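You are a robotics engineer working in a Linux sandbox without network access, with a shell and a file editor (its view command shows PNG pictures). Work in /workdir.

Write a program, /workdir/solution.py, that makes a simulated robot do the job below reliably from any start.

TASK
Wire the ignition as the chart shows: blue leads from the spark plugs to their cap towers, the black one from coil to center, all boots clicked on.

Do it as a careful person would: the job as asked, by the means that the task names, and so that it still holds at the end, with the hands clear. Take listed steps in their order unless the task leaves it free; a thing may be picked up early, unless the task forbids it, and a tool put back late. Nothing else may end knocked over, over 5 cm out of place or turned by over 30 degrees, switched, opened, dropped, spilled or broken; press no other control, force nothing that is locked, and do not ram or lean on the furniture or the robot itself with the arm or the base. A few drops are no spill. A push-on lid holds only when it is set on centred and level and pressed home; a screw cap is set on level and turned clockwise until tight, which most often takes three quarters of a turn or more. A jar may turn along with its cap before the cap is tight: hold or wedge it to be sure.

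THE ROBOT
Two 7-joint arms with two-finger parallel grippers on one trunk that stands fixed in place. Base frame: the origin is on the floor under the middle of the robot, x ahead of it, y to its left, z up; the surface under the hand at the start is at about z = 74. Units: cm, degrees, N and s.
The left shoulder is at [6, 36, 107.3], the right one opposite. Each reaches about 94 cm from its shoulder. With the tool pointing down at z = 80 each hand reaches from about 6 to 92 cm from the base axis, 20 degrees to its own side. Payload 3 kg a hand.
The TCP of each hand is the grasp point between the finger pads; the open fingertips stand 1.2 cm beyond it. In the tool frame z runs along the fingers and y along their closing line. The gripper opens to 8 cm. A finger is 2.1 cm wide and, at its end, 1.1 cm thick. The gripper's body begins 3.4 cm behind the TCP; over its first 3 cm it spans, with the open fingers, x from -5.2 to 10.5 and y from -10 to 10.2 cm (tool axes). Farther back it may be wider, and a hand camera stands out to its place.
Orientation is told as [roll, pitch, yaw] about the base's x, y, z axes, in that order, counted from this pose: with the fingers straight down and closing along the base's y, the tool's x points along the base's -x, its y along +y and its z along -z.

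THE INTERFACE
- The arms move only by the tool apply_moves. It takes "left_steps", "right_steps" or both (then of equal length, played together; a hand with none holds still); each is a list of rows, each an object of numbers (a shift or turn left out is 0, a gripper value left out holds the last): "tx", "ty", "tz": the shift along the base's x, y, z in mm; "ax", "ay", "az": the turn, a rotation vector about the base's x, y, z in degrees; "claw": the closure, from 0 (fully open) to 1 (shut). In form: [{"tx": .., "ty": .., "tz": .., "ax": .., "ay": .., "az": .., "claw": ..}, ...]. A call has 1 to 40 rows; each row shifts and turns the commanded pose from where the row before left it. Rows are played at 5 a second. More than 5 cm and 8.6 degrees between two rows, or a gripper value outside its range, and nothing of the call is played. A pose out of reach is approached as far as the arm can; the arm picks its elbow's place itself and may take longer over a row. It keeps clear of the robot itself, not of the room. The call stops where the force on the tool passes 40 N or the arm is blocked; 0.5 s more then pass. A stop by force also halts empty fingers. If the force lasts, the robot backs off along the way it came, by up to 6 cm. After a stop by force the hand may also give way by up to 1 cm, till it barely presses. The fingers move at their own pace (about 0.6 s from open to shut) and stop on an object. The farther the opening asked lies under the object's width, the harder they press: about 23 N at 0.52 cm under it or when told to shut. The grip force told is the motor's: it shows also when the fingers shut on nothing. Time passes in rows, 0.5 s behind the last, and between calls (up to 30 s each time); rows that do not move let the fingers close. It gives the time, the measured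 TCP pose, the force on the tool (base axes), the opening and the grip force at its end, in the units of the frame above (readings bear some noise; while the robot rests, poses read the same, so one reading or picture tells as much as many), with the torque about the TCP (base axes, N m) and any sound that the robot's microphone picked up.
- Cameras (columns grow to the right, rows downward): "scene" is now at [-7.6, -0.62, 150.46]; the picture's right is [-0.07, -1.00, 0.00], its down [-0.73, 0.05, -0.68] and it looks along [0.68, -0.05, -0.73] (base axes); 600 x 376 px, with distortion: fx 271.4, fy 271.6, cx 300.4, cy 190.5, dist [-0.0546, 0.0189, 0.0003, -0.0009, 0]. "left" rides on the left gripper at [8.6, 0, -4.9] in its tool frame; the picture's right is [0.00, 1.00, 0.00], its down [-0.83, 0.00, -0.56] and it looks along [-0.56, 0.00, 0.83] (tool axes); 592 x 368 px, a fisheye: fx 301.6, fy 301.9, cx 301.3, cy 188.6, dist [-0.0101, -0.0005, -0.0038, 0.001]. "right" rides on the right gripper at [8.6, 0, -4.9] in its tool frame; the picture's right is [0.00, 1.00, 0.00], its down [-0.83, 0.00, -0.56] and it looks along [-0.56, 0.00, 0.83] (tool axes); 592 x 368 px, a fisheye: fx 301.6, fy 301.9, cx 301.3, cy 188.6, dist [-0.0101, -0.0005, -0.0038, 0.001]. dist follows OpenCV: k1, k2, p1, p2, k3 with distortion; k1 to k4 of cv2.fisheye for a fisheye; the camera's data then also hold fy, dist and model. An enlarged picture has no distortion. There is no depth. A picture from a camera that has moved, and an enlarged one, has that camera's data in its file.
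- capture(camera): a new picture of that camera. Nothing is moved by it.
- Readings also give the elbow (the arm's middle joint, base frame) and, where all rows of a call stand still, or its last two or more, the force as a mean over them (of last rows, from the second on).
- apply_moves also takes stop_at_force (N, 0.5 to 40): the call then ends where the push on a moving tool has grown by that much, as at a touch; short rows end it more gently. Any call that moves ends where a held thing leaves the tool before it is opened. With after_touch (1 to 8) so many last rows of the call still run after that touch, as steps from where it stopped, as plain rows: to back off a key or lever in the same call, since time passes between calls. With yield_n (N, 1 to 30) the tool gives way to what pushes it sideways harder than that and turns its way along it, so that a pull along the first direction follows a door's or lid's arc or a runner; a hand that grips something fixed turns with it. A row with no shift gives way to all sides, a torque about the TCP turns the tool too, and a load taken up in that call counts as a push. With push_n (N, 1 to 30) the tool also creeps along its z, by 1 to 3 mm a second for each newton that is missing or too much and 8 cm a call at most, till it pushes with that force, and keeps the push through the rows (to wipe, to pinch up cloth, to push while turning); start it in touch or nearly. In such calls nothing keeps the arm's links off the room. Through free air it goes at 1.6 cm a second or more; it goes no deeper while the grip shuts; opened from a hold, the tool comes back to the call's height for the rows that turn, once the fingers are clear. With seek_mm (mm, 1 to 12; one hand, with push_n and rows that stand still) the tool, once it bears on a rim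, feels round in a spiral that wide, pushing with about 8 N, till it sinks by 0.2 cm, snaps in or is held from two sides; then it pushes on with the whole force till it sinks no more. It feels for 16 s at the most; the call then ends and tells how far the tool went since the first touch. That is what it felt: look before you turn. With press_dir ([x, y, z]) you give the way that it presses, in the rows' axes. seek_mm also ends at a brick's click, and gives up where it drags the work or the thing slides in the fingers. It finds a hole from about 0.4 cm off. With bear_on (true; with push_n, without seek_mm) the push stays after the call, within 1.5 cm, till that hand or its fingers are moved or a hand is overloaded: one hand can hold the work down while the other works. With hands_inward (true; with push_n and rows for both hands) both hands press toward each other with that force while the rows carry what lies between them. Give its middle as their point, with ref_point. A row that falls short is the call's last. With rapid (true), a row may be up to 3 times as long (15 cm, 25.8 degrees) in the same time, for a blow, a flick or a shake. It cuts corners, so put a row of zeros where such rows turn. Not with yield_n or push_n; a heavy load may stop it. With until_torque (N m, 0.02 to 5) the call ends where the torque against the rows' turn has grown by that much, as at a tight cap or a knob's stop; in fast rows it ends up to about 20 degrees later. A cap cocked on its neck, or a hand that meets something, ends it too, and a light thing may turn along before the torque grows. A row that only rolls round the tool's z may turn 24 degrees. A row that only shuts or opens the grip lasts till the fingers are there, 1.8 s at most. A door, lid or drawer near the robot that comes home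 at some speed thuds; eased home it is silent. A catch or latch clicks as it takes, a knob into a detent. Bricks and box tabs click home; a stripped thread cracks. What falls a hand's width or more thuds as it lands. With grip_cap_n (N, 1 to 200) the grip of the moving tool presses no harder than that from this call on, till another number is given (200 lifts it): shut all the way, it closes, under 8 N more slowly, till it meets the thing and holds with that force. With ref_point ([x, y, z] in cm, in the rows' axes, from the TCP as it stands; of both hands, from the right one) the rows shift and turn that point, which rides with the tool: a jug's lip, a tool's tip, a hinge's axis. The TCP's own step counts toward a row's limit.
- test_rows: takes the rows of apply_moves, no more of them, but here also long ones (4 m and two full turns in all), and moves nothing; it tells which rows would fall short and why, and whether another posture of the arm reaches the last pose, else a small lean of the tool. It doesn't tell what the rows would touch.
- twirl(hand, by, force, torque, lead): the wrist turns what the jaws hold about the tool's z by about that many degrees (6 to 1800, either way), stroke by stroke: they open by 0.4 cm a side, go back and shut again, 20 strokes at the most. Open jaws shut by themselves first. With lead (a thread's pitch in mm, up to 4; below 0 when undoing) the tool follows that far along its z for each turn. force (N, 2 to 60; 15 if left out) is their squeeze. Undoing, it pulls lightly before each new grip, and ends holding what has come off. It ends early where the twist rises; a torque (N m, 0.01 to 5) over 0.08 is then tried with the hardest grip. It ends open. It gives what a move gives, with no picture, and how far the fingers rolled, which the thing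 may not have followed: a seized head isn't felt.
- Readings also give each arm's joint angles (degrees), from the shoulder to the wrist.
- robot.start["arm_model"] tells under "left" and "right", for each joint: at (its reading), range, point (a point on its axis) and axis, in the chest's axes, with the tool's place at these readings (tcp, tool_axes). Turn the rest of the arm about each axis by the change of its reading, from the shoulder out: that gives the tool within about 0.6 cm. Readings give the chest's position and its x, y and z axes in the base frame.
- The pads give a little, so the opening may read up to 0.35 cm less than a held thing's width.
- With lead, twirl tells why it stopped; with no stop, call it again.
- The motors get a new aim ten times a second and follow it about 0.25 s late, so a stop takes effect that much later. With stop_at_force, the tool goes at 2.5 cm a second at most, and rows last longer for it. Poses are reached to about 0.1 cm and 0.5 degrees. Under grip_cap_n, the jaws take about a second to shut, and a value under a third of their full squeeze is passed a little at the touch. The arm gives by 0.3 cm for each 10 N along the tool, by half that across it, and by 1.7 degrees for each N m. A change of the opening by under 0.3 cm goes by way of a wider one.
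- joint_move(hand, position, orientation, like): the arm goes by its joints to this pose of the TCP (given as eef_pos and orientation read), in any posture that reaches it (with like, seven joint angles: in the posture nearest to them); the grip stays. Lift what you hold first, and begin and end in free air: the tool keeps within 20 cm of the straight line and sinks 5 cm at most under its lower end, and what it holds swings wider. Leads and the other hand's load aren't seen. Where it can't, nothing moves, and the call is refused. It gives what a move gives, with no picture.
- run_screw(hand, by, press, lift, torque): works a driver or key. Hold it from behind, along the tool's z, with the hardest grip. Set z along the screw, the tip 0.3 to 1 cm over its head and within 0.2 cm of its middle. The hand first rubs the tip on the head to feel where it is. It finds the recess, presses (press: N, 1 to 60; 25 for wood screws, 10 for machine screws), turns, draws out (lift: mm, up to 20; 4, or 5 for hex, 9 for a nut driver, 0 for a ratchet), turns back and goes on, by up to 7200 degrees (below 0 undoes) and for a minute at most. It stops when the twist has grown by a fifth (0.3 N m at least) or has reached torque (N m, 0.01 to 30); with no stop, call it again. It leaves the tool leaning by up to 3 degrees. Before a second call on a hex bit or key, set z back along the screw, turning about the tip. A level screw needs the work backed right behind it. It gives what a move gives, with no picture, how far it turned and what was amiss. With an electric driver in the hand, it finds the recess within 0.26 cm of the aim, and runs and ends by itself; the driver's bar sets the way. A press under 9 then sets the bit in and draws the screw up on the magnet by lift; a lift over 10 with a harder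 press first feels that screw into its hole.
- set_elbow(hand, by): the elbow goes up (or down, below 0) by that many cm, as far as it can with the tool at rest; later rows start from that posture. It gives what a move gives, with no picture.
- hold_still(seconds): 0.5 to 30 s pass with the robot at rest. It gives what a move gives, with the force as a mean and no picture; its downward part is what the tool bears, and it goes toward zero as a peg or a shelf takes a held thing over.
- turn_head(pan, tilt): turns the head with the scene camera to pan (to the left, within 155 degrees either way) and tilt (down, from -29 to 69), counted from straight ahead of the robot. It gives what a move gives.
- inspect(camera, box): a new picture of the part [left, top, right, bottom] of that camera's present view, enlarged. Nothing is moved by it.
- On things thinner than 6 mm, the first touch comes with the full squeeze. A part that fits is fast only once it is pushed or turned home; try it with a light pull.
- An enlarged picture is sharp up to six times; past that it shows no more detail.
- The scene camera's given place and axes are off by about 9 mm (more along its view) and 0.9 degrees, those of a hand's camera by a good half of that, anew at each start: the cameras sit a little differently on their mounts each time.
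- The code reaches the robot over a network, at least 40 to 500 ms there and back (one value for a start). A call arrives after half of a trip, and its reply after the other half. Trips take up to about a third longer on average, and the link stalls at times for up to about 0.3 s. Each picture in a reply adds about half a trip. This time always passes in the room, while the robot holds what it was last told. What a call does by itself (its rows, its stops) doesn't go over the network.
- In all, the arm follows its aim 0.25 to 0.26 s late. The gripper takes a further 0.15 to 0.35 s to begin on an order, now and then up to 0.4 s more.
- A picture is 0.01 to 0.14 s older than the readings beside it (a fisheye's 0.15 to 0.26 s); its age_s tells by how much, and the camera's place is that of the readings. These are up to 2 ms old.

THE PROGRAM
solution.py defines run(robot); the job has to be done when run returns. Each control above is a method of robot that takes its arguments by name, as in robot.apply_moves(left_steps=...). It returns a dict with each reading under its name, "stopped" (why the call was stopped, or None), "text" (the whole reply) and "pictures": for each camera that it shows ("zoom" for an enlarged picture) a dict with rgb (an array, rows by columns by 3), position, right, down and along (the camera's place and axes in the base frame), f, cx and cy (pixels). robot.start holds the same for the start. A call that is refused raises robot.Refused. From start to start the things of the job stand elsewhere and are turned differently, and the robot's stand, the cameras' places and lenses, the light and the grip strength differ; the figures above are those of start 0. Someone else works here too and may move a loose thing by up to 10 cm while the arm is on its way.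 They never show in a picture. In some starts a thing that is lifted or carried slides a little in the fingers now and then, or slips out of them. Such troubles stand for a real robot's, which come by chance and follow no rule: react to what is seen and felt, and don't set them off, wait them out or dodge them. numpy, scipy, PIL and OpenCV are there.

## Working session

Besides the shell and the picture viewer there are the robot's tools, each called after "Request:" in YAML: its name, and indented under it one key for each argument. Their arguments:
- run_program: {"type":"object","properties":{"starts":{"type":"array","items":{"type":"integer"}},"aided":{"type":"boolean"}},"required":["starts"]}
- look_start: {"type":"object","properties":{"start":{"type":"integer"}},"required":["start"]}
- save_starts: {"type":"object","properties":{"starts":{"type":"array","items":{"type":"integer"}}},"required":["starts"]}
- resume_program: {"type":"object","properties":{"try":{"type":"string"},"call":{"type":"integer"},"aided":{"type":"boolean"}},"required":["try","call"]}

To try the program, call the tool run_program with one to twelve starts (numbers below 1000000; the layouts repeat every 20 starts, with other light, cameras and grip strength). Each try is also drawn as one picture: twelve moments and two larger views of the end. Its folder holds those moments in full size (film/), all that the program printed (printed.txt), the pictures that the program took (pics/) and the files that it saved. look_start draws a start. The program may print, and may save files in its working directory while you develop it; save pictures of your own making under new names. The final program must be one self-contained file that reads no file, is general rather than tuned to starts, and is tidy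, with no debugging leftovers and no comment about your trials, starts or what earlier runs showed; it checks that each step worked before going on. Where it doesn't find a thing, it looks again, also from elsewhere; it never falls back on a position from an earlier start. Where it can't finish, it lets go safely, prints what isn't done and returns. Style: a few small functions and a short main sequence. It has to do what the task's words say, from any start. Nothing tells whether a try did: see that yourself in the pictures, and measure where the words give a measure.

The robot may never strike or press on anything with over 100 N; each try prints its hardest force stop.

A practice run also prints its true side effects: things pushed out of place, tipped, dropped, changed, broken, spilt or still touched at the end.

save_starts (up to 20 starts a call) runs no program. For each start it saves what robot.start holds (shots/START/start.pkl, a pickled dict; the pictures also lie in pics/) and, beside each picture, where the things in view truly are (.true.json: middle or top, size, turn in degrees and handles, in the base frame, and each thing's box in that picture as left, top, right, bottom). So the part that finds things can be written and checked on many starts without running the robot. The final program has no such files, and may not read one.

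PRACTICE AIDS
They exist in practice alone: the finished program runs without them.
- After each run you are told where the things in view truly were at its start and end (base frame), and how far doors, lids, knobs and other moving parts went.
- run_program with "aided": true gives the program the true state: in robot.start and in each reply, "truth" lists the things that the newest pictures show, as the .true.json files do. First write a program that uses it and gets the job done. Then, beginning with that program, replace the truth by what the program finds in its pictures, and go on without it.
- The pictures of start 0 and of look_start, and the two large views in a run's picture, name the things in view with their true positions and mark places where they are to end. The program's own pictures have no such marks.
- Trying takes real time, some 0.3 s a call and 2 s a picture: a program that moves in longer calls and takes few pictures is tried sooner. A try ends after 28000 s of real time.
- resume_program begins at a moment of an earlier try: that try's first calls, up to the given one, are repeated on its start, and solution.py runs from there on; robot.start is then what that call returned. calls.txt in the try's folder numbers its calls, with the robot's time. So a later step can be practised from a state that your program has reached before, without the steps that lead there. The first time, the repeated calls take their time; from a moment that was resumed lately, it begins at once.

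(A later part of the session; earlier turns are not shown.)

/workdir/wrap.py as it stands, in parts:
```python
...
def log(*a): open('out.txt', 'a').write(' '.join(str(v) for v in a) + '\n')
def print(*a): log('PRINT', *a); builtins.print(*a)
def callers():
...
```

Request:
run_program:
  starts: [1,2,4,5,6,8,9,10]
  aided: true

```text
start 1: the program ran to its end; ended at 1429 s after 863 calls; force stops 0; side effects: none; picture: runs/018_start1/film.png
truly, at the start (base frame, cm): blue spark lead middle [64.0, 16.5, 75.6]; blue lead boot middle [80.4, 16.5, 76.3], turned 180.0 degrees; blue lead boot middle [47.6, 16.5, 76.3], turned 0.0 degrees; blue spark lead middle [64.0, 21.3, 75.6]; blue lead boot middle [80.4, 21.3, 76.3], turned 180.0 degrees; blue lead boot middle [47.6, 21.3, 76.3], turned 0.0 degrees; blue spark lead middle [64.0, 26.1, 75.6]; blue lead boot middle [80.4, 26.1, 76.3], turned 180.0 degrees; blue lead boot middle [47.6, 26.1, 76.3], turned 0.0 degrees; blue spark lead middle [64.0, 30.9, 75.6]; blue lead boot middle [80.4, 30.9, 76.3], turned 180.0 degrees; blue lead boot middle [47.6, 30.9, 76.3], turned 0.0 degrees; blue spark lead middle [64.0, -33.8, 75.6]; blue lead boot middle [80.4, -33.8, 76.3], turned 180.0 degrees; blue lead boot middle [47.6, -33.8, 76.3], turned 0.0 degrees; blue spark lead middle [64.0, -38.6, 75.6]
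truly, at the end (base frame, cm): blue spark lead middle [67.1, 3.7, 83.8]; blue lead boot middle [73.7, -1.9, 87.1], turned 101.0 degrees; blue lead boot middle [56.1, -2.5, 81.9], turned 21.0 degrees; blue spark lead middle [63.9, -8.9, 84.6]; blue lead boot middle [56.0, 1.6, 82.0], turned -23.0 degrees; blue lead boot middle [69.3, -10.6, 87.1], turned -104.0 degrees; blue spark lead middle [63.0, 7.2, 86.2]; blue lead boot middle [56.1, 6.7, 81.9], turned 20.0 degrees; blue lead boot middle [65.0, -1.9, 87.1], turned 105.0 degrees; blue spark lead middle [65.7, 17.5, 74.6]; blue lead boot middle [75.9, 7.3, 75.7], turned 125.0 degrees; blue lead boot middle [53.2, 15.9, 74.9], turned 43.0 degrees; blue spark lead middle [69.0, -17.1, 84.6]; blue lead boot middle [73.9, -8.1, 87.1], turned -79.0 degrees; blue lead boot middle [56.1, -16.4, 81.9], turned 8.0 degrees; blue spark lead middle [63.3, -0.9, 84.0]
lead 3: the right hand lost its boot
lead 6: the left hand lost its boot
lead 6: the boot is not where it was
lead 6: the boot is not where it was
lead 5: the boot is not where it was
lead 5: the left hand lost its boot
lead 5: there is no room to take that boot
lead 5: there is no room to take that boot
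lead 5: there is no room to take that boot
lead 5: what lies there is no blue boot
lead 5: there is no room to take that boot
lead 5: the boot is not where it was
lead 2: the left hand lost its boot
lead 2: the left hand needs a better grip
lead 1: the left hand lost its boot
lead 1: stopped in row 2 (left hand): the force on the tool changed by as much as was asked; the commanded pose now lies on the row's line, as far along as the tool got
lead 1: stopped in row 2 (left hand): the force on the tool changed by as much as was asked; the commanded pose now lies on the row's line, as far along as the tool got
lead 1: the left hand needs a better grip
lead 4: there is no room to take that boot
lead 4: there is no room to take that boot
lead 4: what lies there is no blue boot
lead 4: what lies there is no blue boot
lead 4: what lies there is no blue boot
lead 4: no loose blue lead is to be seen
lead 4: what lies there is no blue boot
lead 4: no loose blue lead is to be seen
lead 4: no loose blue lead is to be seen
lead 4: no loose blue lead is to be seen
Stopped: lead 4 cannot be fitted
Not done: lead 4, coil lead

start 2: the program ran to its end; ended at 1400 s after 655 calls; force stops 0; side effects: none; picture: runs/018_start2/film.png
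truly, at the start (base frame, cm): blue spark lead middle [64.0, 16.5, 75.6]; blue lead boot middle [80.4, 16.5, 76.3], turned 180.0 degrees; blue lead boot middle [47.6, 16.5, 76.3], turned 0.0 degrees; blue spark lead middle [64.0, 21.3, 75.6]; blue lead boot middle [80.4, 21.3, 76.3], turned 180.0 degrees; blue lead boot middle [47.6, 21.3, 76.3], turned 0.0 degrees; blue spark lead middle [64.0, 26.1, 75.6]; blue lead boot middle [80.4, 26.1, 76.3], turned 180.0 degrees; blue lead boot middle [47.6, 26.1, 76.3], turned 0.0 degrees; blue spark lead middle [64.0, 30.9, 75.6]; blue lead boot middle [80.4, 30.9, 76.3], turned 180.0 degrees; blue lead boot middle [47.6, 30.9, 76.3], turned 0.0 degrees; blue spark lead middle [64.0, -33.8, 75.6]; blue lead boot middle [80.4, -33.8, 76.3], turned 180.0 degrees; blue lead boot middle [47.6, -33.8, 76.3], turned 0.0 degrees; blue spark lead middle [64.0, -38.6, 75.6]
truly, at the end (base frame, cm): blue spark lead middle [67.1, 0.7, 85.9]; blue lead boot middle [73.7, -1.9, 87.2], turned 100.0 degrees; blue lead boot middle [56.0, -2.5, 82.0], turned 21.0 degrees; blue spark lead middle [69.3, -15.3, 82.1]; blue lead boot middle [56.1, -16.4, 81.9], turned 8.0 degrees; blue lead boot middle [73.9, -8.2, 87.1], turned -80.0 degrees; blue spark lead middle [63.4, -1.2, 84.2]; blue lead boot middle [69.3, 0.6, 87.1], turned 105.0 degrees; blue lead boot middle [56.0, -11.6, 82.0], turned 29.0 degrees; blue spark lead middle [59.7, -40.2, 74.6]; blue lead boot middle [55.0, -33.6, 74.9], turned -85.0 degrees; blue lead boot middle [59.5, -30.9, 75.2], turned -63.0 degrees; blue spark lead middle [70.4, -40.2, 74.6]; blue lead boot middle [82.0, -30.3, 74.9], turned -152.0 degrees; blue lead boot middle [65.5, -54.7, 74.9],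 turned 83.0 degrees; blue spark lead middle [63.4, -8.2, 84.9]
lead 3: the left hand lost its boot
lead 3: what lies there is no blue boot
lead 3: what lies there is no blue boot
lead 3: the free boot hangs twisted
lead 3: the left hand needs a better grip
lead 6: the left hand lost its boot
lead 6: the left hand needs a better grip
lead 5: the right hand lost its boot
lead 5: there is no room to take that boot
lead 5: what lies there is no blue boot
lead 2: the right hand lost its boot
lead 1: the right hand lost its boot
lead 1: the free boot hangs twisted
lead 1: the free boot hangs twisted
lead 1: the free boot hangs twisted
lead 1: the left hand needs a better grip
lead 1: the free boot hangs twisted
lead 1: the free boot hangs twisted
lead 1: the left hand needs a better grip
lead 1: the free boot hangs twisted
lead 1: the free boot hangs twisted
Stopped: lead 1 cannot be fitted
Not done: lead 1, lead 4, coil lead

start 4: the program ran to its end; ended at 1419 s after 604 calls; force stops 0; side effects: none; picture: runs/018_start4/film.png
truly, at the start (base frame, cm): blue spark lead middle [64.0, 16.5, 75.6]; blue lead boot middle [80.4, 16.5, 76.3], turned 180.0 degrees; blue lead boot middle [47.6, 16.5, 76.3], turned 0.0 degrees; blue spark lead middle [64.0, 21.3, 75.6]; blue lead boot middle [80.4, 21.3, 76.3], turned 180.0 degrees; blue lead boot middle [47.6, 21.3, 76.3], turned 0.0 degrees; blue spark lead middle [64.0, 26.1, 75.6]; blue lead boot middle [80.4, 26.1, 76.3], turned 180.0 degrees; blue lead boot middle [47.6, 26.1, 76.3], turned 0.0 degrees; blue spark lead middle [64.0, 30.9, 75.6]; blue lead boot middle [80.4, 30.9, 76.3], turned 180.0 degrees; blue lead boot middle [47.6, 30.9, 76.3], turned 0.0 degrees; blue spark lead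 middle [64.0, -33.8, 75.6]; blue lead boot middle [80.4, -33.8, 76.3], turned 180.0 degrees; blue lead boot middle [47.6, -33.8, 76.3], turned 0.0 degrees; blue spark lead middle [64.0, -38.6, 75.6]
truly, at the end (base frame, cm): blue spark lead middle [67.2, 3.3, 84.4]; blue lead boot middle [73.8, -1.9, 87.1], turned 98.0 degrees; blue lead boot middle [56.1, -2.5, 82.0], turned 15.0 degrees; blue spark lead middle [69.1, -16.5, 85.2]; blue lead boot middle [56.1, -16.4, 81.9], turned 10.0 degrees; blue lead boot middle [74.0, -8.1, 87.2], turned -77.0 degrees; blue spark lead middle [63.7, -7.9, 85.5]; blue lead boot middle [56.0, 1.7, 82.0], turned -19.0 degrees; blue lead boot middle [69.3, -10.6, 87.1], turned -103.0 degrees; blue spark lead middle [64.0, 30.9, 75.6]; blue lead boot middle [80.4, 30.9, 76.3], turned 180.0 degrees; blue lead boot middle [47.6, 30.9, 76.3], turned 0.0 degrees; blue spark lead middle [64.0, -1.2, 85.1]; blue lead boot middle [56.0, -11.6, 82.0], turned 26.0 degrees; blue lead boot middle [69.3, 0.6, 87.1], turned 105.0 degrees; blue spark lead middle [68.2, -32.6, 75.0]
lead 3: the right hand lost its boot
lead 6: the left hand lost its boot
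lead 5: the right hand lost its boot
lead 5: the free boot hangs twisted
lead 5: the free boot hangs twisted
lead 5: the free boot hangs twisted
lead 5: the free boot hangs twisted
lead 5: the right hand needs a better grip
lead 2: the left hand lost its boot
lead 1: the right hand lost its boot
lead 1: the free boot hangs twisted
lead 1: the free boot hangs twisted
lead 1: the free boot hangs twisted
lead 1: the free boot hangs twisted
lead 1: the free boot hangs twisted
lead 1: the left hand needs a better grip
lead 1: the free boot hangs twisted
lead 1: the free boot hangs twisted
lead 1: the free boot hangs twisted
Stopped: lead 1 cannot be fitted
Not done: lead 1, lead 4, coil lead

start 5: the program ran to its end; ended at 1082 s after 645 calls; force stops 0; side effects: none; picture: runs/018_start5/film.png
truly, at the start (base frame, cm): blue spark lead middle [64.0, 16.5, 75.6]; blue lead boot middle [80.4, 16.5, 76.3], turned 180.0 degrees; blue lead boot middle [47.6, 16.5, 76.3], turned 0.0 degrees; blue spark lead middle [64.0, 21.3, 75.6]; blue lead boot middle [80.4, 21.3, 76.3], turned 180.0 degrees; blue lead boot middle [47.6, 21.3, 76.3], turned 0.0 degrees; blue spark lead middle [64.0, 26.1, 75.6]; blue lead boot middle [80.4, 26.1, 76.3], turned 180.0 degrees; blue lead boot middle [47.6, 26.1, 76.3], turned 0.0 degrees; blue spark lead middle [64.0, 30.9, 75.6]; blue lead boot middle [80.4, 30.9, 76.3], turned 180.0 degrees; blue lead boot middle [47.6, 30.9, 76.3], turned 0.0 degrees; blue spark lead middle [64.0, -33.8, 75.6]; blue lead boot middle [80.4, -33.8, 76.3], turned 180.0 degrees; blue lead boot middle [47.6, -33.8, 76.3], turned 0.0 degrees; blue spark lead middle [64.0, -38.6, 75.6]
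truly, at the end (base frame, cm): blue spark lead middle [57.7, 13.6, 74.9]; blue lead boot middle [67.8, 15.3, 74.9], turned 170.0 degrees; blue lead boot middle [64.4, 10.2, 75.7], turned -175.0 degrees; blue spark lead middle [67.0, 3.6, 84.1]; blue lead boot middle [73.8, -1.9, 87.2], turned 99.0 degrees; blue lead boot middle [56.1, -2.5, 81.9], turned 19.0 degrees; blue spark lead middle [74.2, 4.3, 83.9]; blue lead boot middle [83.6, 0.3, 75.8], turned -169.0 degrees; blue lead boot middle [64.5, 11.6, 78.9], turned -14.0 degrees; blue spark lead middle [63.1, -9.1, 84.5]; blue lead boot middle [56.0, 1.7, 82.0], turned -23.0 degrees; blue lead boot middle [69.3, -10.6, 87.1], turned -105.0 degrees; blue spark lead middle [69.0, -16.8, 84.8]; blue lead boot middle [73.9, -8.1, 87.1], turned -80.0 degrees; blue lead boot middle [56.1, -16.4, 81.9], turned 9.0 degrees; blue spark lead middle [63.3, -0.9, 84.0]
lead 3: the left hand lost its boot
lead 6: the left hand lost its boot
lead 6: the free boot hangs twisted
lead 5: the right hand lost its boot
lead 5: the left hand lost its boot
lead 2: the left hand lost its boot
lead 2: there is no room to take that boot
lead 1: what lies there is no blue boot
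lead 1: what lies there is no blue boot
lead 1: what lies there is no blue boot
lead 1: no loose blue lead is to be seen
lead 1: what lies there is no blue boot
lead 1: what lies there is no blue boot
lead 1: no loose blue lead is to be seen
lead 1: no loose blue lead is to be seen
lead 1: what lies there is no blue boot
lead 1: no loose blue lead is to be seen
Stopped: lead 1 cannot be fitted
Not done: lead 1, lead 4, coil lead

start 6: the program ran to its end; ended at 1275 s after 616 calls; force stops 0; side effects: none; picture: runs/018_start6/film.png
truly, at the start (base frame, cm): blue spark lead middle [64.0, 16.5, 75.6]; blue lead boot middle [80.4, 16.5, 76.3], turned -180.0 degrees; blue lead boot middle [47.6, 16.5, 76.3], turned 0.0 degrees; blue spark lead middle [64.0, 21.3, 75.6]; blue lead boot middle [80.4, 21.3, 76.3], turned -180.0 degrees; blue lead boot middle [47.6, 21.3, 76.3], turned 0.0 degrees; blue spark lead middle [64.0, 26.1, 75.6]; blue lead boot middle [80.4, 26.1, 76.3], turned -180.0 degrees; blue lead boot middle [47.6, 26.1, 76.3], turned 0.0 degrees; blue spark lead middle [64.0, 30.9, 75.6]; blue lead boot middle [80.4, 30.9, 76.3], turned -180.0 degrees; blue lead boot middle [47.6, 30.9, 76.3], turned 0.0 degrees; blue spark lead middle [64.0, -33.8, 75.6]; blue lead boot middle [80.4, -33.8, 76.3], turned -180.0 degrees; blue lead boot middle [47.6, -33.8, 76.3], turned 0.0 degrees; blue spark lead middle [64.0, -38.6, 75.6]
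truly, at the end (base frame, cm): blue spark lead middle [67.3, 3.3, 84.3]; blue lead boot middle [73.8, -1.9, 87.1], turned 97.0 degrees; blue lead boot middle [56.1, -2.5, 81.9], turned 19.0 degrees; blue spark lead middle [69.2, -16.7, 85.3]; blue lead boot middle [56.1, -16.4, 81.9], turned 8.0 degrees; blue lead boot middle [73.9, -8.1, 87.1], turned -80.0 degrees; blue spark lead middle [64.2, -8.4, 85.2]; blue lead boot middle [56.0, 1.7, 82.0], turned -22.0 degrees; blue lead boot middle [69.3, -10.6, 87.1], turned -105.0 degrees; blue spark lead middle [63.9, 32.6, 75.4]; blue lead boot middle [80.3, 31.0, 76.3], turned 174.0 degrees; blue lead boot middle [47.5, 34.2, 75.7], turned -6.0 degrees; blue spark lead middle [63.2, -0.9, 84.0]; blue lead boot middle [56.0, -11.6, 82.0], turned 29.0 degrees; blue lead boot middle [69.3, 0.6, 87.1], turned 105.0 degrees; blue spark lead middle [64.1, -38.9, 74.5]
lead 3: the left hand lost its boot
lead 6: the left hand lost its boot
lead 5: the right hand lost its boot
lead 5: the free boot hangs twisted
lead 2: the left hand lost its boot
lead 2: the right hand lost its boot
lead 2: the left hand needs a better grip
lead 1: the right hand lost its boot
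lead 1: the free boot hangs twisted
lead 1: the free boot is not to be seen
lead 1: the free boot hangs twisted
lead 1: the free boot hangs twisted
lead 1: the free boot hangs twisted
lead 1: the left hand needs a better grip
lead 1: the free boot hangs twisted
lead 1: the free boot hangs twisted
lead 1: the boot is not where it was
Stopped: lead 1 cannot be fitted
Not done: lead 1, lead 4, coil lead

start 8: the program ran to its end; ended at 945 s after 440 calls; force stops 0; side effects: none; picture: runs/018_start8/film.png
truly, at the start (base frame, cm): blue spark lead middle [64.0, 16.5, 75.6]; blue lead boot middle [80.4, 16.5, 76.3], turned 180.0 degrees; blue lead boot middle [47.6, 16.5, 76.3], turned 0.0 degrees; blue spark lead middle [64.0, 21.3, 75.6]; blue lead boot middle [80.4, 21.3, 76.3], turned 180.0 degrees; blue lead boot middle [47.6, 21.3, 76.3], turned 0.0 degrees; blue spark lead middle [64.0, 26.1, 75.6]; blue lead boot middle [80.4, 26.1, 76.3], turned 180.0 degrees; blue lead boot middle [47.6, 26.1, 76.3], turned 0.0 degrees; blue spark lead middle [64.0, 30.9, 75.6]; blue lead boot middle [80.4, 30.9, 76.3], turned 180.0 degrees; blue lead boot middle [47.6, 30.9, 76.3], turned 0.0 degrees; blue spark lead middle [64.0, -33.8, 75.6]; blue lead boot middle [80.4, -33.8, 76.3], turned 180.0 degrees; blue lead boot middle [47.6, -33.8, 76.3], turned 0.0 degrees; blue spark lead middle [64.0, -38.6, 75.6]
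truly, at the end (base frame, cm): blue spark lead middle [67.3, 0.6, 85.8]; blue lead boot middle [73.7, -2.0, 87.2], turned 105.0 degrees; blue lead boot middle [56.0, -2.5, 82.0], turned 18.0 degrees; blue spark lead middle [64.2, 24.8, 75.7]; blue lead boot middle [80.3, 21.5, 76.3], turned 169.0 degrees; blue lead boot middle [48.3, 28.5, 76.1], turned -14.0 degrees; blue spark lead middle [64.0, 26.1, 75.6]; blue lead boot middle [80.4, 26.1, 76.3], turned -180.0 degrees; blue lead boot middle [47.6, 26.1, 76.3], turned 1.0 degrees; blue spark lead middle [64.0, 30.9, 75.6]; blue lead boot middle [80.4, 30.9, 76.3], turned -180.0 degrees; blue lead boot middle [47.6, 30.9, 76.3], turned 0.0 degrees; blue spark lead middle [64.0, -32.5, 74.6]; blue lead boot middle [80.2, -31.4, 75.4], turned -176.0 degrees; blue lead boot middle [47.7, -31.7, 75.4], turned -2.0 degrees; blue spark lead middle [69.1, -17.2, 84.6]
lead 3: the left hand lost its boot
lead 3: the left hand needs a better grip
lead 6: the right hand lost its boot
lead 6: stopped in row 2 (right hand): the force on the tool changed by as much as was asked; the commanded pose now lies on the row's line, as far along as the tool got
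lead 6: there is no room to take that boot
lead 6: what lies there is no blue boot
lead 6: stopped in row 2 (left hand): the force on the tool changed by as much as was asked; the commanded pose now lies on the row's line, as far along as the tool got
lead 5: what lies there is no blue boot
lead 5: stopped in row 2 (left hand): the force on the tool changed by as much as was asked; the commanded pose now lies on the row's line, as far along as the tool got
lead 5: stopped in row 2 (left hand): the force on the tool changed by as much as was asked; the commanded pose now lies on the row's line, as far along as the tool got
lead 5: there is no room to take that boot
lead 5: there is no room to take that boot
lead 5: what lies there is no blue boot
lead 5: there is no room to take that boot
lead 5: there is no room to take that boot
lead 5: stopped in row 2 (right hand): the force on the tool changed by as much as was asked; the commanded pose now lies on the row's line, as far along as the tool got
lead 5: stopped in row 2 (left hand): the force on the tool changed by as much as was asked; the commanded pose now lies on the row's line, as far along as the tool got
Stopped: lead 5 cannot be fitted
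Not done: lead 5, lead 2, lead 1, lead 4, coil lead

start 9: the program ran to its end; ended at 1283 s after 718 calls; force stops 0; side effects: none; picture: runs/018_start9/film.png
truly, at the start (base frame, cm): blue spark lead middle [64.0, 16.5, 75.6]; blue lead boot middle [80.4, 16.5, 76.3], turned 180.0 degrees; blue lead boot middle [47.6, 16.5, 76.3], turned 0.0 degrees; blue spark lead middle [64.0, 21.3, 75.6]; blue lead boot middle [80.4, 21.3, 76.3], turned 180.0 degrees; blue lead boot middle [47.6, 21.3, 76.3], turned 0.0 degrees; blue spark lead middle [64.0, 26.1, 75.6]; blue lead boot middle [80.4, 26.1, 76.3], turned 180.0 degrees; blue lead boot middle [47.6, 26.1, 76.3], turned 0.0 degrees; blue spark lead middle [64.0, 30.9, 75.6]; blue lead boot middle [80.4, 30.9, 76.3], turned 180.0 degrees; blue lead boot middle [47.6, 30.9, 76.3], turned 0.0 degrees; blue spark lead middle [64.0, -33.8, 75.6]; blue lead boot middle [80.4, -33.8, 76.3], turned 180.0 degrees; blue lead boot middle [47.6, -33.8, 76.3], turned 0.0 degrees; blue spark lead middle [64.0, -38.6, 75.6]
truly, at the end (base frame, cm): blue spark lead middle [67.3, 3.0, 84.5]; blue lead boot middle [73.8, -1.9, 87.2], turned 98.0 degrees; blue lead boot middle [56.1, -2.5, 81.9], turned 18.0 degrees; blue spark lead middle [68.9, -16.6, 85.2]; blue lead boot middle [56.1, -16.4, 81.9], turned 8.0 degrees; blue lead boot middle [73.9, -8.1, 87.1], turned -80.0 degrees; blue spark lead middle [63.5, -8.2, 85.1]; blue lead boot middle [56.0, 1.7, 82.0], turned -20.0 degrees; blue lead boot middle [69.3, -10.6, 87.1], turned -105.0 degrees; blue spark lead middle [65.2, 8.0, 85.0]; blue lead boot middle [65.0, -1.9, 87.1], turned 105.0 degrees; blue lead boot middle [56.1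, 6.7, 81.9], turned 22.0 degrees; blue spark lead middle [63.5, -0.8, 84.0]; blue lead boot middle [69.3, 0.6, 87.1], turned 105.0 degrees; blue lead boot middle [56.0, -11.6, 82.0], turned 26.0 degrees; blue spark lead middle [71.4, -39.6, 74.4]
lead 3: the left hand lost its boot
lead 6: the left hand lost its boot
lead 5: the right hand lost its boot
lead 5: the right hand lost its boot
lead 5: the free boot hangs twisted
lead 5: the free boot hangs twisted
lead 5: the right hand needs a better grip
lead 2: the right hand lost its boot
lead 1: the right hand lost its boot
lead 1: there is no room to take that boot
lead 1: there is no room to take that boot
lead 4: there is no room to take that boot
lead 4: there is no room to take that boot
lead 4: there is no room to take that boot
lead 4: there is no room to take that boot
lead 4: what lies there is no blue boot
lead 4: what lies there is no blue boot
lead 4: what lies there is no blue boot
lead 4: what lies there is no blue boot
lead 4: what lies there is no blue boot
lead 4: what lies there is no blue boot
Stopped: lead 4 cannot be fitted
Not done: lead 4, coil lead

start 10: the program ran to its end; ended at 1060 s after 624 calls; force stops 0; side effects: none; picture: runs/018_start10/film.png
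truly, at the start (base frame, cm): blue spark lead middle [64.0, 16.5, 75.6]; blue lead boot middle [80.4, 16.5, 76.3], turned -180.0 degrees; blue lead boot middle [47.6, 16.5, 76.3], turned 0.0 degrees; blue spark lead middle [64.0, 21.3, 75.6]; blue lead boot middle [80.4, 21.3, 76.3], turned -180.0 degrees; blue lead boot middle [47.6, 21.3, 76.3], turned 0.0 degrees; blue spark lead middle [64.0, 26.1, 75.6]; blue lead boot middle [80.4, 26.1, 76.3], turned -180.0 degrees; blue lead boot middle [47.6, 26.1, 76.3], turned 0.0 degrees; blue spark lead middle [64.0, 30.9, 75.6]; blue lead boot middle [80.4, 30.9, 76.3], turned -180.0 degrees; blue lead boot middle [47.6, 30.9, 76.3], turned 0.0 degrees; blue spark lead middle [64.0, -33.8, 75.6]; blue lead boot middle [80.4, -33.8, 76.3], turned -180.0 degrees; blue lead boot middle [47.6, -33.8, 76.3], turned 0.0 degrees; blue spark lead middle [64.0, -38.6, 75.6]
truly, at the end (base frame, cm): blue spark lead middle [67.3, 0.9, 85.3]; blue lead boot middle [73.8, -1.9, 87.1], turned 100.0 degrees; blue lead boot middle [56.0, -2.5, 82.0], turned 16.0 degrees; blue spark lead middle [69.0, -17.1, 85.2]; blue lead boot middle [56.1, -16.4, 82.0], turned 8.0 degrees; blue lead boot middle [73.9, -8.1, 87.1], turned -80.0 degrees; blue spark lead middle [63.4, -1.3, 84.3]; blue lead boot middle [69.3, 0.6, 87.2], turned 105.0 degrees; blue lead boot middle [56.0, -11.6, 82.0], turned 26.0 degrees; blue spark lead middle [63.2, -8.6, 85.0]; blue lead boot middle [56.0, 1.7, 82.0], turned -22.0 degrees; blue lead boot middle [69.4, -10.6, 87.1], turned -104.0 degrees; blue spark lead middle [63.9, -34.6, 75.5]; blue lead boot middle [80.2, -34.2, 76.5], turned 179.0 degrees; blue lead boot middle [47.6, -36.5, 76.0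], turned 8.0 degrees; blue spark lead middle [64.0, -38.7, 75.6]
lead 3: the left hand lost its boot
lead 3: the left hand needs a better grip
lead 6: the left hand lost its boot
lead 5: the right hand lost its boot
lead 2: stopped in row 2 (right hand): the force on the tool changed by as much as was asked; the commanded pose now lies on the row's line, as far along as the tool got
lead 2: the left hand lost its boot
lead 2: there is no room to take that boot
lead 2: there is no room to take that boot
lead 2: there is no room to take that boot
lead 2: stopped in row 2 (right hand): the force on the tool changed by as much as was asked; the commanded pose now lies on the row's line, as far along as the tool got
lead 1: stopped in row 2 (right hand): the force on the tool changed by as much as was asked; the commanded pose now lies on the row's line, as far along as the tool got
lead 1: there is no room to take that boot
lead 1: there is no room to take that boot
lead 1: stopped in row 2 (right hand): the force on the tool changed by as much as was asked; the commanded pose now lies on the row's line, as far along as the tool got
lead 1: there is no room to take that boot
lead 1: there is no room to take that boot
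lead 1: what lies there is no blue boot
lead 1: no loose blue lead is to be seen
lead 1: there is no room to take that boot
lead 1: there is no room to take that boot
Stopped: lead 1 cannot be fitted
Not done: lead 1, lead 4, coil lead
```

```bash
cd /workdir; sed -i "s/^def print(\*a): log('PRINT', \*a); builtins.print(\*a)/def print(*a):\n    log('PRINT', *a)\n    if str(a[0]).startswith(('All', 'Not')): builtins.print(*a)/" wrap.py; sed -n '/LEAD lead 1/,$p' runs/018_start4/out.txt | grep -E "FAULT|PRINT|FIT| hang |seize<pick .*, [01]\.[0-9]*\)" | cut -c1-190 | head -40
```

```text
   FIT 470 pick right score 0.63 [ 46.98 -38.51  77.09] [0. 1. 2.]  10.3s
   FIT 475 seize<pick right score 0.62 [ 47.06 -38.53  77.11] [0. 2. 2.] vs guess [ 0.08 -0.02  0.02] [-0.1  1.3  0.2]  1.4s
#478 1057.8 seize<pick ('r', [47.09, -38.48, 76.58], [0, -5, 2], [0, 0, 1], 1.72)
#479 1065.1 hang ('r', [57.75, -39.84, 133.31], [0, -7, 90], [0, 1, -1], 1.74)
   FIT 484 catch left score 0.62 [ 58.46 -28.23 105.9 ] [177. -85.  90.] vs guess [-0.1   0.46  0.03] [-3.  -1.1  0. ]  8.1s
   FIT 488 seize<catch left score 0.58 [ 58.5  -28.34 106.06] [-128.  -86.   34.] vs guess [ 0.15  0.04 -0.12] [-0.9  2.6  3.5]  2.2s
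   FIT 495 check_grip<catch right score 0.56 [ 60.34 -27.96 102.6 ] [-0. -1. 90.] vs guess [-0.02 -0.04  0.1 ] [-0.2 -0.9 -0.4]  2.6s
   FIT 498 check_grip<catch left score 0.60 [ 60.19  -1.75 102.99] [ -1.   1. -91.] vs guess [-0.39 -0.01  0.26] [-0.8  1.5 -0.6]  3.2s
FAULT fit1 right 12 19
PRINT lead 1: the right hand lost its boot
#505 1128.9 hang ('l', [58.07, 29.69, 133.24], [0, -9, -90], [0, 0, -1], 1.74)
   FIT 510 catch right score 0.62 [ 55.52  24.36 103.2 ] [150. -86. -78.] vs guess [-3.21  2.41 -5.8 ] [-18.8  -0.2  -0.9]  6.8s
PRINT lead 1: the free boot hangs twisted
#514 1155.6 hang ('l', [56.16, 29.18, 133.25], [0, -8, -72], [1, 0, 0], 1.74)
   FIT 519 catch right score 0.56 [ 55.91  18.73 104.74] [ 96. -53.  81.] vs guess [-1.27  3.85 -0.02] [ 83.2  27.8 -35.4]  8.0s
PRINT lead 1: the free boot hangs twisted
#523 1182.8 hang ('l', [62.88, 26.46, 133.44], [0, -9, -154], [-1, 0, 0], 1.72)
   FIT 528 catch right score 0.66 [ 56.32  25.76 102.74] [-175.  -84. -172.] vs guess [-3.54 -3.49 -3.86] [-76.4  -1.1   7. ]  5.4s
PRINT lead 1: the free boot hangs twisted
#532 1208.9 hang ('l', [56.97, 29.38, 133.3], [0, -8, -78], [-1, 0, 0], 1.72)
   FIT 537 catch right score 0.45 [ 57.81  18.62 104.55] [ 131.  -83. -127.] vs guess [-1.46  1.3  -0.06] [-85.4  -4.1   2.2]  5.5s
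PRINT lead 1: the free boot hangs twisted
#541 1235.4 hang ('l', [52.39, 23.25, 133.36], [0, -8, 7], [1, 1, -1], 1.72)
   FIT 546 catch right score 0.48 [ 66.67  23.65 104.3 ] [111. -47.  54.] vs guess [-1.62 -3.01  1.17] [ 69.8  16.5 -47.2]  7.1s
PRINT lead 1: the free boot hangs twisted
#550 1262.7 hang ('l', [55.4, 29.04, 133.43], [0, -9, -62], [0, 0, -1], 1.72)
   FIT 555 catch right score 0.64 [ 56.62  22.33 102.47] [174. -82. -70.] vs guess [-3.76  3.95 -3.11] [13.6 -4.3 -2.3]  6.7s
   FIT 559 seize<catch right score 0.58 [ 56.48  22.77 102.68] [-175.  -83.  -80.] vs guess [ 0.14  0.04 -0.49] [1.5 1.2 1.4]  2.1s
   FIT 566 check_grip<catch left score 0.24 [ 59.17  18.23 101.16] [ 27.  -2. -93.] vs guess [-0.09 -1.41 -0.75] [ 0. -3. -1.]  2.8s
PRINT lead 1: the left hand needs a better grip
#573 1313.5 hang ('r', [57.84, -40.02, 133.35], [0, -7, 90], [-1, 0, 0], 1.73)
   FIT 578 catch left score 0.36 [ 56.15 -26.58 105.17] [-145.  -78.  -27.] vs guess [-0.71 -1.84  1.73] [-81.8   0.1  15.2]  5.6s
PRINT lead 1: the free boot hangs twisted
#582 1340.7 hang ('r', [63.98, -34.45, 133.77], [0, -7, 172], [1, 0, 0], 1.73)
   FIT 587 catch left score 0.62 [ 53.31 -32.78 108.47] [-117.  -77.   98.] vs guess [2.49 0.95 0.19] [70.8 -8.7  3.9]  5.2s
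PRINT lead 1: the free boot hangs twisted
#591 1368.6 hang ('r', [59.26, -39.88, 133.48], [0, -7, 101], [-1, 0, -1], 1.73)
   FIT 596 catch left score 0.38 [ 61.53 -24.89 108.28] [-167.  -59.    6.] vs guess [2.52 4.62 3.3 ] [-67.5 -18.1  26.7]  5.3s
PRINT lead 1: the free boot hangs twisted
#597 1386.5 hang ('r', [63.86, -35.15, 133.71], [0, -7, 168], [0, 0, -1], 1.73)
```

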